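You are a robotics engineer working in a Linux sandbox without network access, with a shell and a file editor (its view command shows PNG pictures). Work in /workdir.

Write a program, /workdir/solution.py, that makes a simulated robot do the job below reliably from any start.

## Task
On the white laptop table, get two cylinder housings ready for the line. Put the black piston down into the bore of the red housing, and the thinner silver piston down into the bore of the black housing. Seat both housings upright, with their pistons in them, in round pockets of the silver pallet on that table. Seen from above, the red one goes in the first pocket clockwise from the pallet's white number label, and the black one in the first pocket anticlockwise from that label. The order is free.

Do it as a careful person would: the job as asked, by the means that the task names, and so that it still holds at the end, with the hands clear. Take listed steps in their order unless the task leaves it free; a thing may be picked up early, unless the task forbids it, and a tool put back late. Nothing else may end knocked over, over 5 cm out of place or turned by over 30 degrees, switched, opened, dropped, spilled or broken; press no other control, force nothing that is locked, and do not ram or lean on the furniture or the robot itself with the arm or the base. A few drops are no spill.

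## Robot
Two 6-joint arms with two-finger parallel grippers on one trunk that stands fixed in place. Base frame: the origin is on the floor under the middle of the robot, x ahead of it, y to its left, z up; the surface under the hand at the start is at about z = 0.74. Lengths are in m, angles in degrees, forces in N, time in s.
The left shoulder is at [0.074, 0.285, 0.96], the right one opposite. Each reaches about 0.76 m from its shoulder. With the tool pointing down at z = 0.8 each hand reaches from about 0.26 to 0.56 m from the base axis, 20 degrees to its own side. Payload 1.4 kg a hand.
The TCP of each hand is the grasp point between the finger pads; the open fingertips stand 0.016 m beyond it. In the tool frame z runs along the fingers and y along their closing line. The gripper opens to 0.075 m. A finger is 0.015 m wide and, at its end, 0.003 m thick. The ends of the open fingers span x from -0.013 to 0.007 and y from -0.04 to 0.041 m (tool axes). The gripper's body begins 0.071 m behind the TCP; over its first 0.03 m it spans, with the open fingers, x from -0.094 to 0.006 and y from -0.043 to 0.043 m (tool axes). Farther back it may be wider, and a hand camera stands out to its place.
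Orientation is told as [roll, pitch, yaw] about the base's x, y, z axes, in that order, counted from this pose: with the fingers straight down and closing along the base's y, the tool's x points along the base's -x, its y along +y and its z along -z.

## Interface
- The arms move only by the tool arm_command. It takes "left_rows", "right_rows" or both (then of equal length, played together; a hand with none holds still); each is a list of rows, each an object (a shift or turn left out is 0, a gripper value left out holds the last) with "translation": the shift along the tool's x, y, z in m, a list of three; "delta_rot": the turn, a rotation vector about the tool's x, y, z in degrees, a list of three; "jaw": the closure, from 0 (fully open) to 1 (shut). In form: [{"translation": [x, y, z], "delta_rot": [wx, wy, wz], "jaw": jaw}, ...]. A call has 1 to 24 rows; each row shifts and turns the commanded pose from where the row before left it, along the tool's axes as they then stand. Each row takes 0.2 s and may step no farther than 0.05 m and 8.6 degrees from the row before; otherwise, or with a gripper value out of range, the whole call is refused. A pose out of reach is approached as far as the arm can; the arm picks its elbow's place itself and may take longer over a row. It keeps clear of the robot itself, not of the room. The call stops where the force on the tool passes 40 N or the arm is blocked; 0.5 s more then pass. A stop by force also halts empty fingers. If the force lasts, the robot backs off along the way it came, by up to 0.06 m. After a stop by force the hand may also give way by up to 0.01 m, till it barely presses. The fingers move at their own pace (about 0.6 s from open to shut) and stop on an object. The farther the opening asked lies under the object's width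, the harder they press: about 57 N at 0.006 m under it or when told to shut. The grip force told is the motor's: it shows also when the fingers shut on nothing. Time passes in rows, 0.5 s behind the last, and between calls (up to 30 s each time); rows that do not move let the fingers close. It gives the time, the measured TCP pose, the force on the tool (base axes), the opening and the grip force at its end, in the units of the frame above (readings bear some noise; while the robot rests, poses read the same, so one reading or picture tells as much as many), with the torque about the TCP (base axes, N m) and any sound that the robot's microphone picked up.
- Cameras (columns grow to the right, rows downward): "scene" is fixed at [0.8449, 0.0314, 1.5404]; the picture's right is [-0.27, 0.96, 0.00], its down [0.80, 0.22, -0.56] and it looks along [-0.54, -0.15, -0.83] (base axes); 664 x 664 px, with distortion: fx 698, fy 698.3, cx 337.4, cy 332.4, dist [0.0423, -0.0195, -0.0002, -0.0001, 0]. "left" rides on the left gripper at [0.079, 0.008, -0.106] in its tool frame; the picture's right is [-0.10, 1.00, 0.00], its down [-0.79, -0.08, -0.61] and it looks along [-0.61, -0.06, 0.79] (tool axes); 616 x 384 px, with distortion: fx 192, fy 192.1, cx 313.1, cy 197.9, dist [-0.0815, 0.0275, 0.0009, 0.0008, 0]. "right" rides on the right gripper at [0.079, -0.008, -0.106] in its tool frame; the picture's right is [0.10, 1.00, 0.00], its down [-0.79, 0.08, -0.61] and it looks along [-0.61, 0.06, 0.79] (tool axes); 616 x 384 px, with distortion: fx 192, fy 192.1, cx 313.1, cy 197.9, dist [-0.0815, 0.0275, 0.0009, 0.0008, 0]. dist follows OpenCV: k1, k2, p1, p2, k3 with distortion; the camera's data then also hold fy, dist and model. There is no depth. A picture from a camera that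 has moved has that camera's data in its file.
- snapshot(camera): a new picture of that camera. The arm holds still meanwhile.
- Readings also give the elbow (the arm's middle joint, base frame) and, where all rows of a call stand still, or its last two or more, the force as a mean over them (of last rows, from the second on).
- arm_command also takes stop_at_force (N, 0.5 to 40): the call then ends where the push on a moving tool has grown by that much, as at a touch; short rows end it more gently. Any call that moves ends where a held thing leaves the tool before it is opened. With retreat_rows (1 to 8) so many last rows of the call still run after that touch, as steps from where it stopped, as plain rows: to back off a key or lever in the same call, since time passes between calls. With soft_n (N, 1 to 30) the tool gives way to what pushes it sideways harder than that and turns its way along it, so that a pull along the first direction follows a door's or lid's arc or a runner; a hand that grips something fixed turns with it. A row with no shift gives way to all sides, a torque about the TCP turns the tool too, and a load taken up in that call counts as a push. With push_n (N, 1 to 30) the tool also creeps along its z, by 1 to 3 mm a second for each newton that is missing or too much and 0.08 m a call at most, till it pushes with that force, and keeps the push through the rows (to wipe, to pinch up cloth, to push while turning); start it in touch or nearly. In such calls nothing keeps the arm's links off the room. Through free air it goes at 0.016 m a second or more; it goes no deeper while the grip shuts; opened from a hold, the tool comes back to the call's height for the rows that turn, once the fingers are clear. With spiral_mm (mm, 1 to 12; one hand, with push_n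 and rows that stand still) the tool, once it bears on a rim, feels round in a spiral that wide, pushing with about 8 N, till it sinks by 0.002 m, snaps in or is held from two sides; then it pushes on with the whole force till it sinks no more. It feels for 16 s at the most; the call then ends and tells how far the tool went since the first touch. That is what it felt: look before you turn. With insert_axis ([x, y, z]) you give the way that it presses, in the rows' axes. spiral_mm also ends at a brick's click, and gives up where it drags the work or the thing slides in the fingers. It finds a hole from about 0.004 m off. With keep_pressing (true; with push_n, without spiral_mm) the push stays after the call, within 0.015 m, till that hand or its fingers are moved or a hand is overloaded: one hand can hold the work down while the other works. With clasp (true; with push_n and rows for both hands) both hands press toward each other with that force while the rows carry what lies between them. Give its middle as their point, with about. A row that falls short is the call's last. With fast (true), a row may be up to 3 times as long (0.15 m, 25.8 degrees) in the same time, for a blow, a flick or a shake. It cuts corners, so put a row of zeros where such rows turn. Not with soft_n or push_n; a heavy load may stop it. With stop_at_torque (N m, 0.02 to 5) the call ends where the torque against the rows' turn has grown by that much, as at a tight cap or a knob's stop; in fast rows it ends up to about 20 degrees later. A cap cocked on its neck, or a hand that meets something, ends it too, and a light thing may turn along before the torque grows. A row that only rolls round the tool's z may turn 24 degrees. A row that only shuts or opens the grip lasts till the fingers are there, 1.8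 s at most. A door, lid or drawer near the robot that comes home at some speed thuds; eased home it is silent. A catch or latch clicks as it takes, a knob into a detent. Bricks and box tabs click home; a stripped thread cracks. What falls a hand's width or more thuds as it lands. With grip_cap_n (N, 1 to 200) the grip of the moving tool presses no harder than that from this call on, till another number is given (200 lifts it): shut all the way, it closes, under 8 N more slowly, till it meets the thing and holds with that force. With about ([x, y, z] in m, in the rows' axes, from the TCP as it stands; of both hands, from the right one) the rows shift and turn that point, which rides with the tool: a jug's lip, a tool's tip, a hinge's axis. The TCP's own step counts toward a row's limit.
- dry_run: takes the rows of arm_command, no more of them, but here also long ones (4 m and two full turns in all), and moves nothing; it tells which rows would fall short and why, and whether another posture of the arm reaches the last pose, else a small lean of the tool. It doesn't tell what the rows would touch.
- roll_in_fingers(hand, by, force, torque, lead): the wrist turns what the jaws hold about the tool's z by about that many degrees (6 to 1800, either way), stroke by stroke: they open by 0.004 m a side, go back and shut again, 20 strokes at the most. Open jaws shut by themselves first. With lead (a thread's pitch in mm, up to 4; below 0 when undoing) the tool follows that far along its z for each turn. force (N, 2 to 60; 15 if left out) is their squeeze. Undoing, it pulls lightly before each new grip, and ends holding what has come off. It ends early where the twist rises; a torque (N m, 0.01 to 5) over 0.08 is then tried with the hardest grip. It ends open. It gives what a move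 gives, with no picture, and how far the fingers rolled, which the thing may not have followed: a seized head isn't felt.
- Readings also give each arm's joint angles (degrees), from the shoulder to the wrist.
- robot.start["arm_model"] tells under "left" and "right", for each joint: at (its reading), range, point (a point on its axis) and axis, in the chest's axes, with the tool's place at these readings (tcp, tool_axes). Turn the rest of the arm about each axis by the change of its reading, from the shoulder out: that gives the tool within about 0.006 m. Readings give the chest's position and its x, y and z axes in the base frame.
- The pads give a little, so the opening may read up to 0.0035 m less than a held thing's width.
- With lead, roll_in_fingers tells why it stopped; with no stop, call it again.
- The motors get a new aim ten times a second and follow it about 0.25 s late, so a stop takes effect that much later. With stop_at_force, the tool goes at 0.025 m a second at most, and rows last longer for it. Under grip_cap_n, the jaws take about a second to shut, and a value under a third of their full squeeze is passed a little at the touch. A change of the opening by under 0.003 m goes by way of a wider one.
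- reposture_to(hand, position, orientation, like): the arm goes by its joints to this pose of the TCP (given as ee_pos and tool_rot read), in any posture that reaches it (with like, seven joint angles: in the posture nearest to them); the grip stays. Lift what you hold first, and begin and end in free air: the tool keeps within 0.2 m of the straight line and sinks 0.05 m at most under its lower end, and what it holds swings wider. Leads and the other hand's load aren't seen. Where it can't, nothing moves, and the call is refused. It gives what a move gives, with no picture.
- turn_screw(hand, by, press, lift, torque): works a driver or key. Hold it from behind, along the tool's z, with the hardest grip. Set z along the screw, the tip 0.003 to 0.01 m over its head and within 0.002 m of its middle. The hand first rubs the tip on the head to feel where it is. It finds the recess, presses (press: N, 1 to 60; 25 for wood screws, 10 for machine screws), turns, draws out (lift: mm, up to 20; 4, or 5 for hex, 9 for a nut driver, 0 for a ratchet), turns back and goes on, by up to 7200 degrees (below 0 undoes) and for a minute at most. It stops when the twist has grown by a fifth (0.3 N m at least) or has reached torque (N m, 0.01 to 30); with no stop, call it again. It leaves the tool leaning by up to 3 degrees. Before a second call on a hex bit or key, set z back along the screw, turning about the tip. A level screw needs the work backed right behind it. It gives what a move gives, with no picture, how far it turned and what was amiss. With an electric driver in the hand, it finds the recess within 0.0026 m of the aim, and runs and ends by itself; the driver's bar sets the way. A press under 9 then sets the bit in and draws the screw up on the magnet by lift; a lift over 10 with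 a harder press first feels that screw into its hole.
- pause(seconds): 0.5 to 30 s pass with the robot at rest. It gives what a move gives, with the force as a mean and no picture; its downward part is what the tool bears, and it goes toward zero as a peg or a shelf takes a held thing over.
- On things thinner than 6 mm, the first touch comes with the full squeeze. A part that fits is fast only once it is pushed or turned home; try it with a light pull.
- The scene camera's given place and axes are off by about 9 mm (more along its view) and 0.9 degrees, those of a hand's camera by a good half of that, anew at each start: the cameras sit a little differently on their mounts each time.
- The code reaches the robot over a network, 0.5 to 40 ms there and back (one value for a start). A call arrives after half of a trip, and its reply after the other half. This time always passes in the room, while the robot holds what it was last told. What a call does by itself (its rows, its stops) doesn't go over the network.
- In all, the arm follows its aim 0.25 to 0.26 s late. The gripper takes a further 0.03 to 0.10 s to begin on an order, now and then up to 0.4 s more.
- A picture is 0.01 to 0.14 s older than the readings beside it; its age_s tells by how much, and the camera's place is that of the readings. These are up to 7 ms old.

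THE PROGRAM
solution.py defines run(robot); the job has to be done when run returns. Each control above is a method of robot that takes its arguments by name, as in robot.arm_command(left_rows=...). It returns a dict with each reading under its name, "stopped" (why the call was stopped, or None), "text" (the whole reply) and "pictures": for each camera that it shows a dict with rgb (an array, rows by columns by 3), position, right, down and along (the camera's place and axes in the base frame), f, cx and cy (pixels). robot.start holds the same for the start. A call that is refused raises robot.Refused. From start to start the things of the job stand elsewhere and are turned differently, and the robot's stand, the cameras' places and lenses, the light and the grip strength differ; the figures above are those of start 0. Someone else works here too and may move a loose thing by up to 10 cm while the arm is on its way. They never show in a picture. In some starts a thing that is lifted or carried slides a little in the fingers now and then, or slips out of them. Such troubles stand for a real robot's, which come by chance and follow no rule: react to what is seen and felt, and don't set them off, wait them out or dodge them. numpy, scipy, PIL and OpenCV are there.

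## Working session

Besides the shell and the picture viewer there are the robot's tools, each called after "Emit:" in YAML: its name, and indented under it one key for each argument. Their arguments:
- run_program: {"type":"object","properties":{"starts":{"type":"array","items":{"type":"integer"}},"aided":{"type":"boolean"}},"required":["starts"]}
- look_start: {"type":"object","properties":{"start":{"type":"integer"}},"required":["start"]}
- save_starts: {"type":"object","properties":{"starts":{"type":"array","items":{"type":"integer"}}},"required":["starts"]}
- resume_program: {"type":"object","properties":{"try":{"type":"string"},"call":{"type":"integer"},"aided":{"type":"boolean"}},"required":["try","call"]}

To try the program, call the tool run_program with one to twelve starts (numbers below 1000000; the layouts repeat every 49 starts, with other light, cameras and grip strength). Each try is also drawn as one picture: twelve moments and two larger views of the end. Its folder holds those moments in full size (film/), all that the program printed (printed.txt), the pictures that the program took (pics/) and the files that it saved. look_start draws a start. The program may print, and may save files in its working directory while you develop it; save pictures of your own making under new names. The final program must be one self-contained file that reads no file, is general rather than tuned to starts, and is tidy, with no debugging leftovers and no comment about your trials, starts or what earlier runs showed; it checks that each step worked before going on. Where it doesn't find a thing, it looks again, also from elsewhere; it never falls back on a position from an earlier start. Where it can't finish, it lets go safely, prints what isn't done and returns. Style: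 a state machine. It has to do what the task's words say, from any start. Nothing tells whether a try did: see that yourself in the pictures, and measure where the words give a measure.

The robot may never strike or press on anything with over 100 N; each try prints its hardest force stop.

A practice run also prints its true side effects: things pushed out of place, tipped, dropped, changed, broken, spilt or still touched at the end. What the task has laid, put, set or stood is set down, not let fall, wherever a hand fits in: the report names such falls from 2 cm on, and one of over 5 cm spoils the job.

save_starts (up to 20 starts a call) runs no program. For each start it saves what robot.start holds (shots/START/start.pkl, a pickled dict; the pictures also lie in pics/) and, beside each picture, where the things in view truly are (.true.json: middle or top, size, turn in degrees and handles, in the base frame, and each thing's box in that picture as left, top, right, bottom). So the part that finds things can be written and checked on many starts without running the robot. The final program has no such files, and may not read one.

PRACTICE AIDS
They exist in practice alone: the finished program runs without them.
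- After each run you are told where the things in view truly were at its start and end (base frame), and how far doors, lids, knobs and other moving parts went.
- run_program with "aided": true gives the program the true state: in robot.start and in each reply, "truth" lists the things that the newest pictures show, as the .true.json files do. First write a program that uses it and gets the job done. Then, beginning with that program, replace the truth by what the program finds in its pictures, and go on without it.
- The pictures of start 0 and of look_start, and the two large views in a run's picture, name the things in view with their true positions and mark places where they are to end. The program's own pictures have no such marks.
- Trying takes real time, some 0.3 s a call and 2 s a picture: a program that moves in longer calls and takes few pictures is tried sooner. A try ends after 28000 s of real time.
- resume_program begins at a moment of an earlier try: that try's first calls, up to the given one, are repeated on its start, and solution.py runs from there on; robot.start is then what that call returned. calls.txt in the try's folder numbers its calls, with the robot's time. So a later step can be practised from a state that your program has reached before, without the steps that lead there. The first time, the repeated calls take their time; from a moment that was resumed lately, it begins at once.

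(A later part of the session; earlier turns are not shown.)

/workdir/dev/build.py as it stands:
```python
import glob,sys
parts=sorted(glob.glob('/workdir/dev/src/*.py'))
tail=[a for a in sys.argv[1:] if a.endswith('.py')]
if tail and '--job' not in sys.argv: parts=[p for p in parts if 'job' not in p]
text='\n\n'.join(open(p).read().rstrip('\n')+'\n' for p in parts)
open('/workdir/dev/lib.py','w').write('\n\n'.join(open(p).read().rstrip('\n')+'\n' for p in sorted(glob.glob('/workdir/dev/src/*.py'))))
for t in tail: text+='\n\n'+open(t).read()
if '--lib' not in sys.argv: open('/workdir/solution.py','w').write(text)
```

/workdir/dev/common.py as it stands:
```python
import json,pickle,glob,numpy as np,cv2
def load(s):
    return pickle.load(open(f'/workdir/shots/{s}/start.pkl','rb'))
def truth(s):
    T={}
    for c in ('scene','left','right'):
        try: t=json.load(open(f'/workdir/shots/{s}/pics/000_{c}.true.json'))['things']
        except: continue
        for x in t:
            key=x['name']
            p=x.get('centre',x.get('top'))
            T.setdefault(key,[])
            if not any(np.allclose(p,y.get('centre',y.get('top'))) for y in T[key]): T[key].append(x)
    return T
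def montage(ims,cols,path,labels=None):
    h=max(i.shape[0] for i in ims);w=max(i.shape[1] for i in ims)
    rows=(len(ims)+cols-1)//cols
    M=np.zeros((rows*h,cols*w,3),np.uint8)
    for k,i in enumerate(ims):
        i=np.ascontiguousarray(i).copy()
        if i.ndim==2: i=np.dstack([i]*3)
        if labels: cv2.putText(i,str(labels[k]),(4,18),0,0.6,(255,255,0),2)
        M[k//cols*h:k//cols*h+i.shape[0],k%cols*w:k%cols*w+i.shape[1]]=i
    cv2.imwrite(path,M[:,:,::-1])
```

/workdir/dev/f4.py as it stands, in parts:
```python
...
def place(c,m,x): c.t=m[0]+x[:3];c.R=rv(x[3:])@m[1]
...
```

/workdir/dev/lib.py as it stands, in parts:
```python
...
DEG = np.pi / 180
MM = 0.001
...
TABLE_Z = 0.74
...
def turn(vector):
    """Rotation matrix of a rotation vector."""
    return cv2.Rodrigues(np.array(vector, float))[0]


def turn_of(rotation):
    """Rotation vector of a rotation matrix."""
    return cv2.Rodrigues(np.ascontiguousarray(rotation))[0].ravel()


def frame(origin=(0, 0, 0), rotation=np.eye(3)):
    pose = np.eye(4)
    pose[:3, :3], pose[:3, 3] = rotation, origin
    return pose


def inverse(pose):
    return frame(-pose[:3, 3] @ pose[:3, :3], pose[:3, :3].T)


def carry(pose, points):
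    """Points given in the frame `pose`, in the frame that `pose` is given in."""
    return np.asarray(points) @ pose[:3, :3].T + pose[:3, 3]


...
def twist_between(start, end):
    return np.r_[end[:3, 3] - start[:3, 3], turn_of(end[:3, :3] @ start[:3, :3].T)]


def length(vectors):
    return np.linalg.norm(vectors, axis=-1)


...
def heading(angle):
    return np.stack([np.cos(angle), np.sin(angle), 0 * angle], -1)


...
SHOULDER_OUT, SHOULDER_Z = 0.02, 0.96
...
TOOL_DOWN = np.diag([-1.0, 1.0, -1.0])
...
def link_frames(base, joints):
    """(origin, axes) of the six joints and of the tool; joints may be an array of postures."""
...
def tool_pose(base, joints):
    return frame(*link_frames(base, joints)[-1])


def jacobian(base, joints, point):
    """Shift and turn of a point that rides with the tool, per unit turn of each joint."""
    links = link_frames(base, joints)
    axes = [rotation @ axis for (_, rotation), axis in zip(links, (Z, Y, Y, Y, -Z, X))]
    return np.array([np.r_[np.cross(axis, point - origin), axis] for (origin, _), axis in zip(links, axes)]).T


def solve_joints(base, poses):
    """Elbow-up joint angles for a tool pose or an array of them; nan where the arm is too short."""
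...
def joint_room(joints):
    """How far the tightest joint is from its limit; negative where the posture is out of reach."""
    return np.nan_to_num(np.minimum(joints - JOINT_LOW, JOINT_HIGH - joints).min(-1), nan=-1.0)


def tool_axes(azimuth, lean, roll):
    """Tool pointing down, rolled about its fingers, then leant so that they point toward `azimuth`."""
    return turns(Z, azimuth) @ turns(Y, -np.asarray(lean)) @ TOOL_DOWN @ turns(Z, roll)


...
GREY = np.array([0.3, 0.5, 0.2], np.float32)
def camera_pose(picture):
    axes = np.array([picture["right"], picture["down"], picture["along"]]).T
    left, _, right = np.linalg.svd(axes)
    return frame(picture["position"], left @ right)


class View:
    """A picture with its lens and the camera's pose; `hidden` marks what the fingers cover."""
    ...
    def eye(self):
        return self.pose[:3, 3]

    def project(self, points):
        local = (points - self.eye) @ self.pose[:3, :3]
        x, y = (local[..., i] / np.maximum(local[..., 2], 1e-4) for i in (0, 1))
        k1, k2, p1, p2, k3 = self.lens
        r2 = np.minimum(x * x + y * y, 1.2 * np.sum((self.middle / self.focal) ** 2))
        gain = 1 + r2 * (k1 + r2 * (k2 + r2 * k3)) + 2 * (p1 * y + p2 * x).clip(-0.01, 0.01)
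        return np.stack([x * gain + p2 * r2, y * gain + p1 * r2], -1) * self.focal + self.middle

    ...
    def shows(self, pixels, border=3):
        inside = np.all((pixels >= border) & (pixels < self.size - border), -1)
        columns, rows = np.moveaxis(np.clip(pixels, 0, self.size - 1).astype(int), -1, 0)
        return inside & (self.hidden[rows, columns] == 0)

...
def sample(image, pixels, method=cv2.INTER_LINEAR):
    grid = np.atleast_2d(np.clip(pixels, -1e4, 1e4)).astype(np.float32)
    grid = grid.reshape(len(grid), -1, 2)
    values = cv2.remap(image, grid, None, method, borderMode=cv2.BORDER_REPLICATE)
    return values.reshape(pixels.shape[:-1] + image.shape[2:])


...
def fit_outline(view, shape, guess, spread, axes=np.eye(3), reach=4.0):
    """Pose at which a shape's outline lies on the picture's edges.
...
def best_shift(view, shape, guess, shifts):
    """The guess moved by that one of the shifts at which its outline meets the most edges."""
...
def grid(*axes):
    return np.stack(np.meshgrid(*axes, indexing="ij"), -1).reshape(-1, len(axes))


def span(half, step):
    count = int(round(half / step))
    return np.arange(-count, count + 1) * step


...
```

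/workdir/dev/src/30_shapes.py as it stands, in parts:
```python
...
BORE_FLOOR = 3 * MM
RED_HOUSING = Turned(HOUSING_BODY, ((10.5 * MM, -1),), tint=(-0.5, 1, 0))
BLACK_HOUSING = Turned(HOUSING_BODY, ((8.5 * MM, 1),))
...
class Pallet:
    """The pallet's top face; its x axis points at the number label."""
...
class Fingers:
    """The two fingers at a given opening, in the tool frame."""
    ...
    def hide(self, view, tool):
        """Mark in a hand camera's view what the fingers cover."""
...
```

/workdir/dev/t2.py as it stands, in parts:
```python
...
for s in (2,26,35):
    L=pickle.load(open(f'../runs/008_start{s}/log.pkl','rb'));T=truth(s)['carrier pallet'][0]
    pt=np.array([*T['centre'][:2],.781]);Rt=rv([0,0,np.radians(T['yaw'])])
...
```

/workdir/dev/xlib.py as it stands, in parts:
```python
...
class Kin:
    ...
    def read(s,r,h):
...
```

View /workdir/pics/a.png

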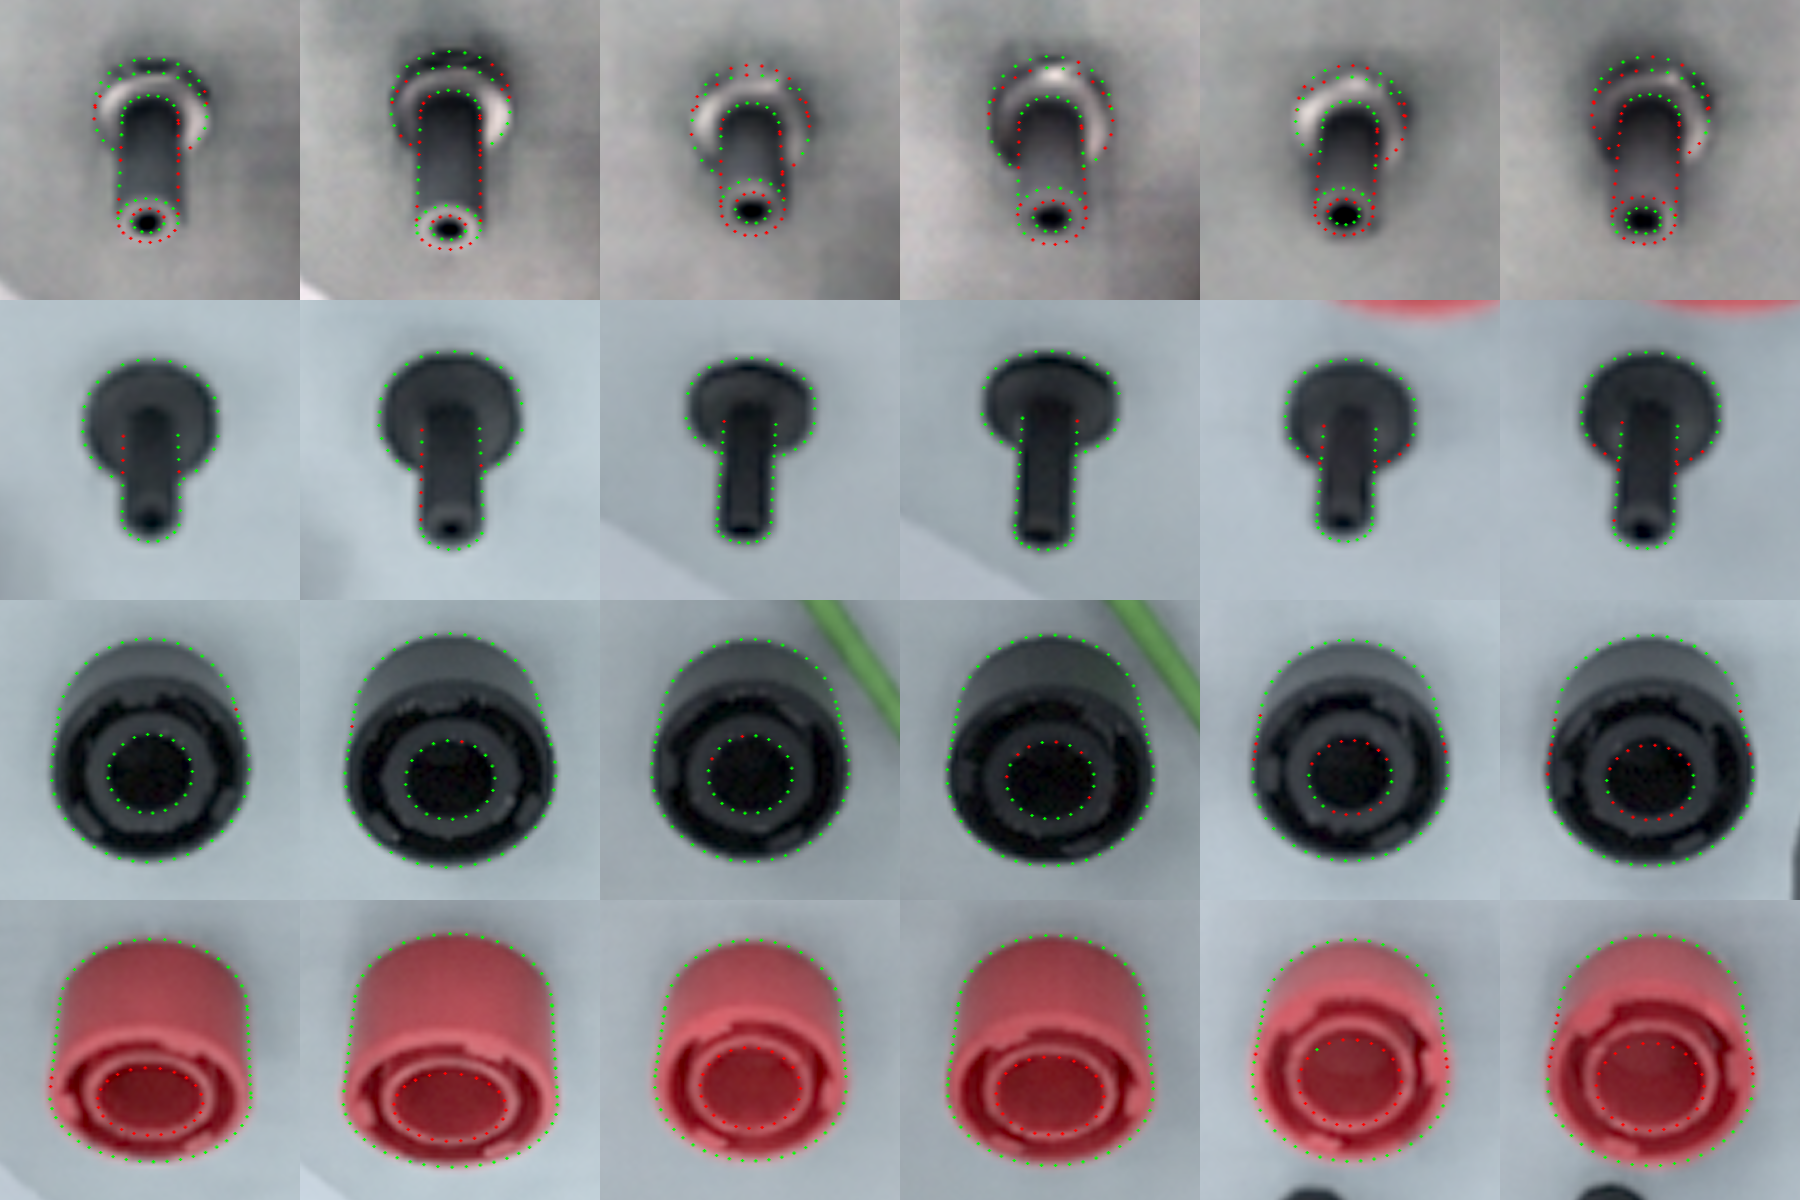

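```bash
cd /workdir/dev; sed -i 's/RED_HOUSING = Turned(HOUSING_BODY, ((10.5 \* MM, -1),), tint=(-0.5, 1, 0))/RED_HOUSING = Turned(HOUSING_BODY, ((10.5 * MM, 1),), tint=(0, 1, 0))/' src/30_shapes.py
cat > src/40_arm.py <<'E'
# ---------------------------------------------------------------- one arm

FULL_OPEN = 0.075
ROW_SHIFT, ROW_TURN, ROWS_A_CALL = 0.04, 8 * DEG, 24
STICTION = np.array([0.22, 0.55, 0.55, 0.5, 0.45, 0.35]) * DEG     # how far a joint trails its aim


class Arm:
    """Moves one arm and keeps an estimate of how its true joint angles differ from the readings."""

    def __init__(self, robot, side):
        self.robot, self.side = robot, side
        self.outward = -1 if side == "right" else 1
        shoulder_axis = robot.start["arm_model"][side]["point"][0]
        self.base = np.array([shoulder_axis[0], shoulder_axis[1], SHOULDER_Z])
        self.take(robot.start)
        self.aim = self.read.copy()
        self.mount = inverse(tool_pose(self.base, self.read)) @ camera_pose(robot.start["pictures"][side])
        self.offsets = np.zeros(6)
        self.doubt = np.eye(6) * (3 * DEG) ** 2
        self.last_seen_at = self.read

    def take(self, reply):
        roll, pitch, yaw = np.radians(reply[self.side + "_tool_rot"])
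        rotation = turn(yaw * Z) @ turn(pitch * Y) @ turn(roll * X) @ TOOL_DOWN
        self.read = solve_joints(self.base, frame(reply[self.side + "_ee_pos"], rotation))
        self.width = reply[self.side + "_width"]

    @property
    def joints(self):
        return self.read + self.offsets

    @property
    def tool(self):
        return tool_pose(self.base, self.joints)

    def command(self, aims, opening=None, **options):
        """Play joint aims, one a row; whether they all ran."""
        for first in range(0, len(aims), ROWS_A_CALL):
            rows, before = [], tool_pose(self.base, self.aim)
            for self.aim in aims[first:first + ROWS_A_CALL]:
                after = tool_pose(self.base, self.aim)
                step, before = inverse(before) @ after, after
                rows.append({"translation": step[:3, 3].tolist(), "delta_rot": (turn_of(step[:3, :3]) / DEG).tolist()})
                if opening is not None:
                    rows[-1]["jaw"] = float(np.clip(1 - opening / FULL_OPEN, 0, 1))
            self.reply = reply = self.robot.arm_command(**{self.side + "_rows": rows}, **options)
            self.take(reply)
            if reply["stopped"] or "out of reach" in reply["text"]:
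                self.aim = self.read.copy()
                return False
        return True

    def rows_to(self, start, end, pace=1.0):
        """Joint aims on the straight line between two postures, in steps that a row may take."""
        for count in itertools.count(1):
            aims = np.linspace(start, end, count + 1)
            origins, axes = link_frames(self.base, aims)[-1]
            cosines = (np.sum(axes[1:] * axes[:-1], (1, 2)) - 1) / 2
            if length(np.diff(origins, axis=0)).max() <= pace * ROW_SHIFT and cosines.min() >= np.cos(pace * ROW_TURN):
                return list(aims[1:])

    def travel(self, postures, pace=1.0, opening=None, **options):
        """Go through true postures, aiming past each by what the joints' friction holds back."""
        aims, before = [self.aim], self.joints
        for posture in postures:
            lead = STICTION * np.tanh((posture - before) / (0.15 * DEG))
            aims += self.rows_to(aims[-1], posture - self.offsets + lead, pace)
            before = posture
        return self.command(aims[1:], opening, **options)

    def shake_to(self, aim, size=2.0, rows=8):
        """A dying shake about an aim, which lets the joints come to rest on it."""
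        swings = size * np.linspace(1, 0.35, rows) * (-1) ** np.arange(rows)
        return self.command(list(aim + np.outer(swings, STICTION)) + [aim])

    def set_opening(self, opening, **options):
        self.command([self.aim], opening, **options)

    def look(self):
        picture = self.robot.snapshot(camera=self.side)["pictures"][self.side]
        moved = length((self.read - self.last_seen_at) * [1, 1, 1, 1, 1, 0.5])
        self.doubt += np.eye(6) * ((0.05 * DEG) ** 2 + (0.015 * moved) ** 2)
        self.last_seen_at = self.read
        view = View(picture, self.tool @ self.mount)
        Fingers(self.width).hide(view, self.tool)
        return view

    def correct(self, view, slopes, errors, noise):
        """Kalman update of the offsets by errors that depend on them with these slopes."""
        gain = self.doubt @ slopes.T @ np.linalg.inv(slopes @ self.doubt @ slopes.T + noise)
        self.offsets = self.offsets + gain @ errors
        self.doubt = self.doubt - gain @ slopes @ self.doubt
        view.pose = self.tool @ self.mount

    def find_mount(self, view):
        """Place the camera on the hand from where it sees the open fingers; whether they were clear."""
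        bare = View.__new__(View)
        vars(bare).update(vars(view), pose=self.mount, hidden=0 * view.hidden)
        shifts = grid(span(0.016, MM), span(0.016, MM), span(0.012, 3 * MM)) @ self.mount[:3, :3].T
        guess, _ = best_shift(bare, Fingers(self.width), frame(), shifts)
        fit = fit_outline(bare, Fingers(self.width), guess, [0.01] * 3 + [0.3 * DEG] * 3, reach=3)
        if fit.support < 0.6:
            return False
        self.mount = inverse(fit.pose) @ self.mount
        view.pose, view.hidden = self.tool @ self.mount, bare.hidden
        Fingers(self.width).hide(view, self.tool)
        return True
E
cat > src/50_find.py <<'E'
# ---------------------------------------------------------------- finding things

def level_picture(view, image, centre, half, step, z):
    """The picture as it would look from straight above, for things at height z."""
    offsets = span(half, step)
    places = np.stack(np.broadcast_arrays(centre[0] + offsets, centre[1] + offsets[:, None], z), -1)
    pixels = view.project(places)
    return sample(image, pixels) * view.shows(pixels, 1).reshape(pixels.shape[:2] + (1,) * (image.ndim - 2)), places


def fine_detail(image):
    return np.clip(image - cv2.medianBlur(cv2.medianBlur(image, 5), 5), -0.12, 0.12)


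def pallet_pattern(step):
    x, y = np.meshgrid(*[span(0.09, step / 3)] * 2)
    pocket = np.hypot(np.abs(x) - Pallet.pocket[0], np.abs(y) - Pallet.pocket[1]) - 21 * MM
    shade = -0.35 * np.exp(np.minimum(pocket, 0) / (3 * MM)) * (pocket < 0)
    shade -= 0.4 * (np.hypot(np.abs(x) - 11 * MM, np.abs(y) - 72.5 * MM) < 4 * MM) + 0.8 * (np.hypot(x, y) < 3 * MM)
    across, along = np.abs(x - 48.7 * MM), np.abs(y - 2 * MM)
    shade += 0.35 * ((across < 7.7 * MM) & (along < 25 * MM)) - 0.8 * ((across < 3 * MM) & (along < 21 * MM))
    shade = cv2.blur(shade.astype(np.float32), (3, 3))[::3, ::3]
    return cv2.GaussianBlur(fine_detail(np.ascontiguousarray(shade)), (0, 0), 0.7)


def search_pallet(view, centre, half):
    """Best match of the pallet's pattern of pockets, screws and label within `half` of a place."""
    step = 2 * MM
    grey = cv2.GaussianBlur(view.rgb @ GREY, (0, 0), 0.6)
    level, places = level_picture(view, grey, centre, half + 0.09, step, Pallet.top_z)
    detail, pattern = fine_detail(np.log(level.clip(0) + 15)), pallet_pattern(step)
    middle, matches = len(pattern) // 2, []
    for yaw in range(0, 360, 4):
        turned = cv2.warpAffine(pattern, cv2.getRotationMatrix2D((middle, middle), -yaw, 1), pattern.shape)
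        _, score, _, (column, row) = cv2.minMaxLoc(cv2.matchTemplate(detail, turned, cv2.TM_CCORR))
        matches.append((score, yaw, row + middle, column + middle))
    _, yaw, row, column = max(matches)
    return fit_outline(view, Pallet, frame(places[row, column], turn(yaw * DEG * Z)), [0.02] * 3 + [0.1] * 3, reach=6)
E
cat > x1.py <<'E'
import pickle
np.set_printoptions(precision=2,suppress=True,linewidth=200)
LOG=[]
def thing(r,name,k=0):
    return np.array([t.get('centre',t.get('top')) for t in r['truth'] if t['name']==name][k])
def level(pose,z):
    return frame([*pose[:2,3],z],turn(np.arctan2(pose[1,0],pose[0,0])*Z))
class XA(Arm):
    def command(s,aims,opening=None,**o):
        ok=super().command(aims,opening,**o)
        if not ok: print('   STOP',s.reply['stopped'],[l for l in s.reply['text'].split('\n') if 'reach' in l])
        LOG.append(dict(k='cmd',aims=np.array(aims),read=s.read,o=o,t=s.reply['time_s'],f=s.reply[s.side+'_contact_force'],ok=ok,text=s.reply['text'] if o else ''))
        return ok
    def look(s,tag=''):
        v=super().look();LOG.append(dict(k='look',tag=tag,rgb=v.rgb.astype(np.uint8),view={k:x for k,x in vars(v).items() if k!='rgb'},read=s.read,width=s.width,mount=s.mount,offsets=s.offsets));s.entry=LOG[-1];return v
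    def go(s,p,R,**k):
        q=solve_joints(s.base,frame(p,R));assert joint_room(q)>0,(p,q/DEG)
        return s.travel([q],**k)
    def az(s,p): return np.arctan2(*(np.array(p)-s.base)[1::-1])
    def pallet_update(s,v,fit,P):
        J=jacobian(s.base,s.joints,fit.pose[:3,3]);s.correct(v,J,twist_between(fit.pose,P),fit.covariance+np.diag([.0005]*3+[.15*DEG]*3)**2)
    def height_update(s,v,fit,z,floor=.001):
        J=jacobian(s.base,s.joints,fit.pose[:3,3])[2:3];s.correct(v,J,np.array([z-fit.pose[2,3]]),fit.covariance[2:3,2:3]+floor**2)
    def find(s,v,sh,p,half=.012,z=None):
        g,sc=best_shift(v,sh,frame(p),grid(span(half,.001),span(half,.001),[0]))
        f=fit_outline(v,sh,g,[.005]*3+[.7*DEG]*3,reach=2.5)
        if z is not None:
            c=inverse(v.pose)@f.pose;dz=f.pose[2,3]-z
            if sh.radius>.015: s.height_update(v,f,z)
            p=(v.pose@c)[:3,3];p=v.eye+(p-v.eye)*(z-v.eye[2])/(p[2]-v.eye[2])
            print('   find r%.0f sc %.2f sup %.2f dz %.1f'%(sh.radius*1000,sc,f.support,dz*1000),p*1000)
            return p
        return f
def setup(robot):
    L=XA(robot,'left');A=XA(robot,'right')
    L.travel([np.array([25,-10,110,60,0,0])*DEG])
    t=[t for t in robot.start['truth'] if t['name']=='carrier pallet'][0];P=frame([*t['centre'][:2],.781],turn(t['yaw']*DEG*Z));c=P[:3,3]
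    first=True
    for h,lean,roll in((.17,0,0),(.10,20,30),(.06,5,-20)):
        R=tool_axes(A.az(c),lean*DEG,roll*DEG);u=R@A.mount[:3,2];p=c-u*(h+.1)/-u[2]-R@A.mount[:3,3]
        p[2]=max(p[2],.85)
        A.go(p,R);v=A.look('pal')
        if first: print('mount',A.find_mount(v),A.mount[:3,3]*1000);f=search_pallet(v,c,.07)
        else: f=fit_outline(v,Pallet,P,[.02]*3+[.1]*3,reach=6)
        print('pallet',round(f.support,2),twist_between(P,f.pose)*np.r_[[1000]*3,[57.3]*3]);A.pallet_update(v,f,P);first=False
    print('offsets',A.offsets/DEG)
    return A,P
def settle(A,p,R,tol=.001,tries=3):
    q=solve_joints(A.base,frame(p,R));bias=0
    for k in range(tries):
        A.shake_to(q-A.offsets+bias);e=A.tool[:3,3]-p
        print('   settle',e*1000,(A.joints-q)/DEG)
        if length(e[:2])<tol and abs(e[2])<2*tol: break
        bias=bias+.5*(q-A.joints)
def pick(A,sh,p,lean,depth,opening,roll=0):
    p=np.array([*p[:2],TABLE_Z]);R=tool_axes(A.az(p),lean*DEG,roll*DEG)
    grip=lambda p:p+Z*(sh.height-depth)-R@[.002,0,.016]
    t=A.tool;A.go([*t[:2,3],max(t[2,3],.85)],t[:3,:3])
    A.go(grip(p)-R[:,2]*.06+Z*.02,R,opening=opening);p=A.find(A.look('pre'),sh,p,.02,TABLE_Z)
    A.go(grip(p)-R[:,2]*(depth+.012),R);v=A.look('pre2');p=A.find(v,sh,p,.005,TABLE_Z)
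    A.go(grip(p),R,pace=.3);print('   grasp err',(A.tool[:3,3]-grip(p))*1000)
    v=A.look('at');p=A.find(v,sh,p,.003,TABLE_Z);print('   grasp err',(A.tool[:3,3]-grip(p))*1000)
    A.set_opening(0,grip_cap_n=20);print('   width',A.width,A.reply['right_grip_force'],(A.tool[:3,3]-grip(p))*1000)
    H=inverse(A.tool)@frame(p);H[1,3]=0
    A.go(A.tool[:3,3]+Z*.065,R,pace=.5)
    return held(A,A.look('held'),sh,H,.002)
def held(A,v,sh,H,s=.001):
    T=A.tool;f=fit_outline(v,sh,T@H,[s,.0005,s,.5*DEG,3*DEG,.5*DEG],T[:3,:3],reach=3)
    H2=inverse(T)@f.pose;print('   held %.2f'%f.support,H2[:3,3]*1000,H2[:3,2],'change',twist_between(H,H2)*np.r_[[1000]*3,[57.3]*3]);A.entry['held']=(vars(sh),H2)
    return H2
def save(): pickle.dump(LOG,open('log.pkl','wb'))
E
cat > x2.py <<'E'
def run(robot):
  try:
    A,P=setup(robot);st=robot.start
    hp=thing(st,'small-bore housing');hp[2]=TABLE_Z
    H=pick(A,BLACK_HOUSING,hp,15,.018,.075)
    pocket=carry(P,[.034,.0555,0]);print('pocket r',length((pocket-A.base)[:2]))
    R=tool_axes(A.az(pocket),15*DEG,0)
    rng=np.random.default_rng(1)
    at=lambda d:pocket+d-R@H[:3,3]
    A.go(at(Z*.025),R)
    for k in range(14):
        A.go(at(Z*.008),R,pace=.5);v=A.look('over')
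        f=fit_outline(v,Pallet,P,[.005]*3+[.02]*3,reach=3);print('pallet',round(f.support,2),twist_between(P,f.pose)*np.r_[[1000]*3,[57.3]*3]);A.pallet_update(v,f,P)
        H=held(A,v,BLACK_HOUSING,H)
        d=heading(rng.uniform(0,6.28))*[0,0,.002,.002,.003,.003,.004][k//2]
        settle(A,at(d+Z*.004),R)
        off=lambda:((A.tool@H)[:3,3]-pocket)*1000
        o0=off();A.go(at(d-Z*.010),R,pace=.1);o1=off();print('TRIAL',k,'d',d*1000,'before',o0,'down',o1,A.reply['right_contact_force'])
        if o1[2]>-2.5:
            if k%2:
                q=solve_joints(A.base,frame(at(d-Z*.010),R))-A.offsets;J=np.linalg.inv(jacobian(A.base,A.joints,pocket));a=np.arange(24)
                for amp in(.006,.010):
                    A.command([q+J@np.r_[heading(x*np.pi/3)*amp*min(1,(x+1)/6,(23-x)/6),0,0,0] for x in a]);print('  circle',amp,off(),A.reply['right_contact_force'])
                    if off()[2]<-2.5: break
            else:
                A.command([A.aim]*3,push_n=8,spiral_mm=5,insert_axis=(A.tool[:3,:3].T@-Z).tolist());print('  spiral',off(),A.reply['text'].split('\n')[-1],A.reply['time_s'],A.reply['stopped'])
                A.aim=A.read.copy()
  finally: save()
E
python build.py x1.py x2.py; python - <<'E'
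from common import *
for s in range(49):
    T=truth(s);b=np.array([.06,-.3]);r=lambda p:np.linalg.norm(np.array(p[:2])-b)
    try:
        g=lambda n:[t.get('centre',t.get('top')) for t in T[n]][0]
        red=g('housing red');print(s,' '.join('%s %.2f'%(n,r(g(m))) for n,m in(('bh','small-bore housing'),('sp','small piston'),('rh','housing red'),('bp','large piston'),('pb','second pocket of pallet 04'),('pr','fourth pocket of pallet 04'))),T['small-bore housing'][0]['tilt'])
    except Exception as e: print(s,'missing',e)
E
```

```text
0 bh 0.41 sp 0.39 rh 0.44 bp 0.60 pb 0.50 pr 0.40 0
1 bh 0.42 sp 0.42 rh 0.53 bp 0.61 pb 0.45 pr 0.50 29
2 bh 0.43 sp 0.52 rh 0.54 bp 0.49 pb 0.32 pr 0.43 0
3 bh 0.49 sp 0.50 rh 0.59 bp 0.68 pb 0.46 pr 0.52 0
4 bh 0.46 sp 0.55 rh 0.62 bp 0.65 pb 0.34 pr 0.31 0
5 bh 0.45 sp 0.45 rh 0.50 bp 0.64 pb 0.35 pr 0.34 19
6 bh 0.34 sp 0.38 rh 0.42 bp 0.62 pb 0.53 pr 0.50 0
7 bh 0.51 sp 0.45 rh 0.66 bp 0.60 pb 0.61 pr 0.53 0
8 bh 0.40 sp 0.48 rh 0.52 bp 0.69 pb 0.51 pr 0.45 0
9 bh 0.38 sp 0.45 rh 0.53 bp 0.56 pb 0.31 pr 0.42 0
10 bh 0.44 sp 0.49 rh 0.44 bp 0.62 pb 0.43 pr 0.47 0
11 bh 0.52 sp 0.46 rh 0.61 bp 0.68 pb 0.51 pr 0.60 0
12 bh 0.44 sp 0.50 rh 0.52 bp 0.59 pb 0.37 pr 0.48 90
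13 bh 0.46 sp 0.49 rh 0.55 bp 0.61 pb 0.45 pr 0.37 0
14 bh 0.48 sp 0.40 rh 0.64 bp 0.60 pb 0.32 pr 0.43 0
15 bh 0.37 sp 0.54 rh 0.61 bp 0.51 pb 0.52 pr 0.62 90
16 bh 0.44 sp 0.44 rh 0.55 bp 0.56 pb 0.43 pr 0.45 0
17 bh 0.41 sp 0.43 rh 0.46 bp 0.56 pb 0.48 pr 0.39 0
18 bh 0.32 sp 0.38 rh 0.55 bp 0.58 pb 0.41 pr 0.36 0
19 bh 0.59 sp 0.51 rh 0.53 bp 0.67 pb 0.53 pr 0.52 0
20 bh 0.40 sp 0.40 rh 0.59 bp 0.50 pb 0.32 pr 0.43 0
21 bh 0.36 sp 0.43 rh 0.58 bp 0.64 pb 0.51 pr 0.45 0
22 bh 0.32 sp 0.39 rh 0.45 bp 0.54 pb 0.29 pr 0.37 0
23 bh 0.46 sp 0.41 rh 0.50 bp 0.65 pb 0.52 pr 0.41 0
24 bh 0.55 sp 0.48 rh 0.50 bp 0.70 pb 0.47 pr 0.36 0
25 bh 0.34 sp 0.35 rh 0.43 bp 0.62 pb 0.54 pr 0.43 0
26 bh 0.45 sp 0.48 rh 0.46 bp 0.51 pb 0.41 pr 0.52 0
27 bh 0.38 sp 0.48 rh 0.58 bp 0.46 pb 0.45 pr 0.34 0
28 bh 0.49 sp 0.47 rh 0.50 bp 0.58 pb 0.46 pr 0.43 0
29 bh 0.55 sp 0.49 rh 0.62 bp 0.63 pb 0.57 pr 0.46 0
30 bh 0.48 sp 0.53 rh 0.57 bp 0.61 pb 0.60 pr 0.54 0
31 bh 0.46 sp 0.45 rh 0.57 bp 0.73 pb 0.59 pr 0.49 21
32 bh 0.47 sp 0.50 rh 0.58 bp 0.53 pb 0.41 pr 0.29 0
33 bh 0.39 sp 0.48 rh 0.51 bp 0.63 pb 0.52 pr 0.41 0
34 bh 0.36 sp 0.45 rh 0.54 bp 0.47 pb 0.40 pr 0.51 0
35 bh 0.41 sp 0.46 rh 0.50 bp 0.55 pb 0.38 pr 0.46 0
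36 bh 0.36 sp 0.50 rh 0.56 bp 0.60 pb 0.41 pr 0.31 4
37 bh 0.29 sp 0.36 rh 0.44 bp 0.54 pb 0.40 pr 0.42 0
38 bh 0.77 sp 0.91 rh 0.82 bp 0.86 pb 0.47 pr 0.47 0
39 bh 0.32 sp 0.45 rh 0.48 bp 0.62 pb 0.34 pr 0.45 0
40 bh 0.51 sp 0.53 rh 0.60 bp 0.56 pb 0.46 pr 0.51 0
41 bh 0.45 sp 0.49 rh 0.55 bp 0.65 pb 0.34 pr 0.44 0
42 bh 0.53 sp 0.47 rh 0.62 bp 0.71 pb 0.61 pr 0.49 0
43 bh 0.40 sp 0.49 rh 0.53 bp 0.62 pb 0.42 pr 0.53 0
44 bh 0.38 sp 0.46 rh 0.58 bp 0.49 pb 0.55 pr 0.52 20
45 bh 0.47 sp 0.53 rh 0.45 bp 0.59 pb 0.45 pr 0.35 0
46 bh 0.34 sp 0.49 rh 0.56 bp 0.65 pb 0.46 pr 0.54 0
47 bh 0.46 sp 0.40 rh 0.60 bp 0.61 pb 0.45 pr 0.56 0
48 bh 0.53 sp 0.44 rh 0.62 bp 0.69 pb 0.44 pr 0.33 0
```

Emit:
run_program:
  starts: [2,35]
  aided: true

```text
start 2: the program ran to its end; ended at 116 s after 85 calls; force stops 0; side effects: housing black is still touched; picture: runs/010_start2/film.png
truly, at the start (base frame, m): large piston middle [0.548, -0.223, 0.752], turned -164.0 degrees; housing red top [0.595, -0.26, 0.743], turned -135.0 degrees; small piston middle [0.577, -0.308, 0.752], turned -83.0 degrees; housing black top [0.474, -0.179, 0.743], turned 41.0 degrees; large-bore housing middle [0.595, -0.26, 0.752], turned -145.0 degrees; fourth pocket of pallet 04 top [0.374, -0.008, 0.777], turned 136.0 degrees; small-bore housing middle [0.474, -0.179, 0.752], turned 135.0 degrees; second pocket of pallet 04 top [0.296, -0.088, 0.777], turned 136.0 degrees; network plug tab middle [0.344, -0.25, 0.765], turned to -0.0 degrees (shut 0.0, open 18.0); network plug middle [0.344, -0.25, 0.754], turned -137.0 degrees; carrier pallet middle [0.359, -0.072, 0.76], turned 136.0 degrees; laptop middle [0.228, -0.413, 0.752], turned -137.0 degrees; laptop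 lid middle [0.358, -0.553, 0.869], turned to 125.1 degrees (shut 0.0, open 135.0); large-bore housing middle [0.516, -0.375, 0.752], turned 135.0 degrees; network lead middle [0.514, -0.081, 0.745]
truly, at the end (base frame, m): large piston middle [0.548, -0.223, 0.752], turned -164.0 degrees; housing red top [0.595, -0.26, 0.743], turned -135.0 degrees; small piston middle [0.577, -0.308, 0.752], turned -83.0 degrees; housing black top [0.298, -0.093, 0.784], turned 62.0 degrees; large-bore housing middle [0.595, -0.26, 0.752], turned -145.0 degrees; fourth pocket of pallet 04 top [0.374, -0.008, 0.777], turned 136.0 degrees; small-bore housing middle [0.298, -0.093, 0.794], turned 156.0 degrees; second pocket of pallet 04 top [0.296, -0.088, 0.777], turned 136.0 degrees; carrier pallet middle [0.359, -0.072, 0.76], turned 136.0 degrees; network plug tab middle [0.344, -0.25, 0.765], turned to -0.0 degrees (shut 0.0, open 18.0); network plug middle [0.344, -0.25, 0.754], turned -137.0 degrees; network lead middle [0.514, -0.081, 0.745]; laptop middle [0.228, -0.413, 0.752], turned -137.0 degrees; large-bore housing middle [0.516, -0.375, 0.752], turned 135.0 degrees
truly, parts that move: network plug tab turns from 0 (shut) to 18 (open) degrees: -0 at the start, -0 to -0 on the way, -0 at the end; laptop lid turns from 0 (shut) to 135 (open) degrees: 125.1 at the start, 125.1 to 125.1 on the way, 125.1 at the end
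] [-0.16  0.14 -0.17  0.22 -0.04 -0.11]
TRIAL 7 d [-1.68  1.08  0.  ] before [-1.23  0.33  3.85] down [-0.15  2.59 -5.06] [0.5, -0.4, 6.9]
pallet 0.54 [-0.12 -0.1   0.06 -0.05 -0.11 -0.05]
   held 0.55 [ 9.97  0.35 21.12] [-0.35  0.01 -0.93] change [ 0.03  0.07  0.02 -0.05  1.31  0.02]
   settle [ 0.36  1.88 -0.19] [ 0.19  0.44 -0.59  0.34 -0.02  0.03]
   settle [1.26 1.48 0.6 ] [-0.02  0.11 -0.31 -0.01 -0.12  0.02]
   settle [-0.14  0.28 -0.78] [ 0.09  0.12  0.06 -0.19  0.14  0.22]
TRIAL 8 d [-2.86 -0.91  0.  ] before [-2.98 -0.65  3.22] down [-3.58 -0.98 -4.31] [-4.2, -3.4, 7.3]
pallet 0.54 [ 0.45 -0.52 -0.12 -0.02 -0.1  -0.14]
   held 0.49 [10.09  0.49 20.45] [-0.37 -0.   -0.93] change [ 0.12  0.14 -0.66 -0.43  0.7   0.17]
   settle [0.57 2.09 0.2 ] [ 0.02  0.37 -0.6   0.34 -0.33  0.1 ]
   settle [-0.32 -0.12 -0.76] [ 0.04  0.27 -0.2   0.24  0.07  0.12]
TRIAL 9 d [2.96 0.52 0.  ] before [2.55 0.31 3.26] down [ 3.83  2.02 -2.65] [-1.6, -1.7, 8.9]
pallet 0.57 [-0.64  0.68  0.03  0.01 -0.07  0.14]
   held 0.58 [ 9.3   0.33 20.96] [-0.26 -0.   -0.96] change [-0.79 -0.16  0.5   0.01 -6.21 -0.  ]
   settle [1.26 2.78 0.75] [ 0.15  0.26 -0.57  0.13 -0.12  0.1 ]
   settle [-1.03 -0.03 -1.22] [ 0.14  0.19  0.06 -0.04  0.07  0.1 ]
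   settle [-0.64  0.37 -1.83] [ 0.1   0.45 -0.14  0.01 -0.01  0.15]
TRIAL 10 d [ 0.06 -3.    0.  ] before [-0.69 -2.7   2.19] down [ 0.85 -1.51 -3.11] [-2.3, -1.4, 7.9]
pallet 0.53 [-0.28  0.47 -0.12 -0.08  0.03  0.05]
   held 0.58 [ 8.96  0.36 21.23] [-0.24 -0.   -0.97] change [-0.34  0.03  0.27  0.   -1.12  0.  ]
   settle [-0.7   0.71 -0.74] [ 0.16  0.24 -0.14  0.09 -0.01  0.15]
TRIAL 11 d [-2.92 -0.71  0.  ] before [-3.68 -0.03  3.27] down [-1.32  0.52 -3.22] [-1.1, -1.4, 7.9]
pallet 0.53 [ 0.76 -0.9   0.14  0.05 -0.02 -0.16]
   held 0.55 [ 9.    0.39 21.04] [-0.25 -0.   -0.97] change [ 0.04  0.03 -0.19 -0.11  0.27  0.03]
   settle [ 0.12  0.21 -1.16] [-0.02  0.42 -0.3   0.17 -0.04  0.08]
TRIAL 12 d [-1.92  3.51  0.  ] before [-1.9   3.67  2.86] down [-0.71  5.44 -2.81] [-1.4, -2.7, 8.1]
pallet 0.53 [ 0.29 -0.47  0.16  0.01  0.1  -0.07]
   held 0.59 [ 8.86  0.44 21.09] [-0.24 -0.   -0.97] change [-0.14  0.05  0.05 -0.02 -0.69  0.01]
   settle [ 0.77  1.93 -0.51] [ 0.14  0.48 -0.55  0.18  0.01  0.28]
   settle [ 0.97  1.13 -0.81] [ 0.    0.32 -0.21 -0.2  -0.05  0.06]
   settle [ 0.97  0.33 -0.08] [ 0.05  0.2  -0.26  0.08  0.15 -0.28]
TRIAL 13 d [ 0.95 -3.89  0.  ] before [ 1.98 -3.64  3.92] down [ 2.51 -2.42 -2.95] [-0.8, -0.1, 9.0]

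start 35: the program ran to its end; ended at 190 s after 101 calls; force stops 0; side effects: housing black is still touched; picture: runs/010_start35/film.png
truly, at the start (base frame, m): large piston middle [0.612, -0.346, 0.752], turned -111.0 degrees; housing red top [0.557, -0.273, 0.743], turned -88.0 degrees; small piston middle [0.52, -0.32, 0.752], turned 149.0 degrees; housing black top [0.468, -0.226, 0.743], turned -126.0 degrees; large-bore housing middle [0.557, -0.273, 0.752], turned -98.0 degrees; fourth pocket of pallet 04 top [0.393, 0.02, 0.777], turned 174.0 degrees; small-bore housing middle [0.468, -0.226, 0.752], turned -32.0 degrees; second pocket of pallet 04 top [0.382, -0.091, 0.777], turned 174.0 degrees; network plug tab middle [0.379, -0.285, 0.765], turned to -0.0 degrees (shut 0.0, open 18.0); network plug middle [0.379, -0.285, 0.754], turned -137.0 degrees; laptop middle [0.263, -0.448, 0.752], turned -137.0 degrees; carrier pallet middle [0.421, -0.04, 0.76], turned 174.0 degrees; laptop lid middle [0.394, -0.588, 0.869], turned to 125.1 degrees (shut 0.0, open 135.0); large-bore housing middle [0.552, -0.41, 0.752], turned 135.0 degrees; network lead middle [0.549, -0.116, 0.745]
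truly, at the end (base frame, m): large piston middle [0.612, -0.346, 0.752], turned -111.0 degrees; housing red top [0.557, -0.273, 0.743], turned -88.0 degrees; small piston middle [0.52, -0.32, 0.752], turned 149.0 degrees; housing black top [0.343, -0.121, 0.757], turned -97.0 degrees; large-bore housing middle [0.557, -0.273, 0.752], turned -98.0 degrees; fourth pocket of pallet 04 top [0.403, 0.029, 0.777], turned 177.0 degrees; small-bore housing middle [0.339, -0.124, 0.765], turned -11.0 degrees; second pocket of pallet 04 top [0.398, -0.082, 0.777], turned 177.0 degrees; carrier pallet middle [0.434, -0.029, 0.76], turned 177.0 degrees; network plug tab middle [0.379, -0.285, 0.765], turned to -0.0 degrees (shut 0.0, open 18.0); network plug middle [0.379, -0.285, 0.754], turned -137.0 degrees; network lead middle [0.55, -0.117, 0.745]; laptop middle [0.263, -0.448, 0.752], turned -137.0 degrees; large-bore housing middle [0.552, -0.41, 0.752], turned 135.0 degrees
truly, parts that move: network plug tab turns from 0 (shut) to 18 (open) degrees: -0 at the start, -0 to -0 on the way, -0 at the end; laptop lid turns from 0 (shut) to 135 (open) degrees: 125.1 at the start, 125.1 to 125.2 on the way, 125.2 at the end
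93  1.91 -0.17  0.27]
   settle [-8.03 -4.26 -7.03] [ 0.04  0.95  0.21  1.2  -0.12  0.19]
TRIAL 8 d [-2.86 -0.91  0.  ] before [-11.72  -5.63  -2.92] down [-49.52 -21.91 -39.93] [-2.8, -2.6, 2.0]
pallet 0.1 [ 0.23  2.02 -0.69 -0.13  1.9   0.96]
   held 0.34 [ 7.86  2.42 21.86] [-0.2   0.01 -0.98] change [-0.23 -0.01  0.09 -0.04 -1.02  0.01]
   settle [-40.05 -15.54 -28.38] [ 0.88  3.07  2.74  3.41 -0.84  0.79]
   settle [-19.85  -9.06 -17.56] [0.44 2.1  1.11 1.94 0.06 0.53]
   settle [-11.22  -6.52 -10.68] [-0.05  1.19  0.75  1.11 -0.24  0.14]
TRIAL 9 d [2.96 0.52 0.  ] before [-9.36 -6.56 -6.54] down [-42.05 -20.89 -39.28] [-0.8, -1.9, 1.3]
pallet 0.1 [ 2.65 -3.99 -1.81 -0.67  0.92  1.28]
   held 0.30 [ 8.23  2.38 21.71] [-0.2   0.01 -0.98] change [ 0.37 -0.04 -0.15  0.   -0.09 -0.  ]
   settle [-39.46 -16.41 -26.12] [ 0.84  2.85  2.54  3.88 -0.56  0.67]
   settle [-17.49  -7.11 -16.43] [ 0.31  2.16  0.72  1.79 -0.41  0.22]
   settle [-11.18  -5.32  -9.25] [ 0.17  1.03  0.64  1.21 -0.12 -0.01]
TRIAL 10 d [ 0.06 -3.    0.  ] before [-12.13  -8.91  -5.1 ] down [-44.02 -25.64 -38.54] [0.6, 0.4, 1.8]
pallet 0.11 [ 2.31 -4.35  3.36  0.65 -1.17 -0.04]
   held 0.29 [ 8.43  2.29 21.3 ] [-0.2   0.01 -0.98] change [ 0.2  -0.09 -0.41  0.01  0.08 -0.  ]
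   settle [-38.07 -16.77 -28.38] [ 0.66  3.27  2.47  3.42 -0.71  0.64]
   settle [-22.35  -9.96 -18.96] [0.54 2.05 1.64 1.7  0.   0.5 ]
   settle [-11.53  -6.49  -9.52] [-0.01  0.77  1.18  0.75 -0.34 -0.15]
TRIAL 11 d [-2.92 -0.71  0.  ] before [-15.41  -7.69  -5.36] down [-40.27 -18.4  -35.97] [0.0, -0.6, 2.2]
pallet 0.1 [-0.59 -4.99  4.24  0.68 -1.17 -0.39]
   held 0.31 [ 8.49  2.27 21.19] [-0.2   0.01 -0.98] change [ 0.06 -0.02 -0.11  0.02 -0.15 -0.  ]
   settle [-39.03 -17.31 -28.78] [ 0.72  3.6   2.02  4.19 -0.71  0.69]
   settle [-16.42  -7.75 -15.63] [ 0.22  1.89  0.94  1.5  -0.35  0.16]
   settle [ -9.82  -6.58 -11.89] [ 0.02  1.18  1.12  0.24  0.03 -0.24]
TRIAL 12 d [-1.92  3.51  0.  ] before [-12.56  -3.66  -7.75] down [-41.24 -15.79 -37.86] [2.4, 0.3, 0.8]
pallet 0.2 [-3.68 -1.96  6.13  0.83 -1.11 -0.4 ]
   held 0.32 [ 8.84  2.27 21.07] [-0.2   0.01 -0.98] change [ 0.35 -0.   -0.12  0.    0.26 -0.  ]
   settle [-37.61 -16.74 -29.63] [ 0.64  3.53  2.35  3.35 -0.55  0.42]
   settle [-21.62  -9.6  -15.9 ] [ 0.36  1.44  1.78  1.72 -0.22  0.53]
   settle [-5.85 -3.29 -6.79] [-0.02  1.12 -0.13  1.07 -0.15  0.04]
TRIAL 13 d [ 0.95 -3.89  0.  ] before [-5.63 -7.55 -2.66] down [-42.23 -27.12 -39.49] [1.8, 0.3, 1.2]
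```

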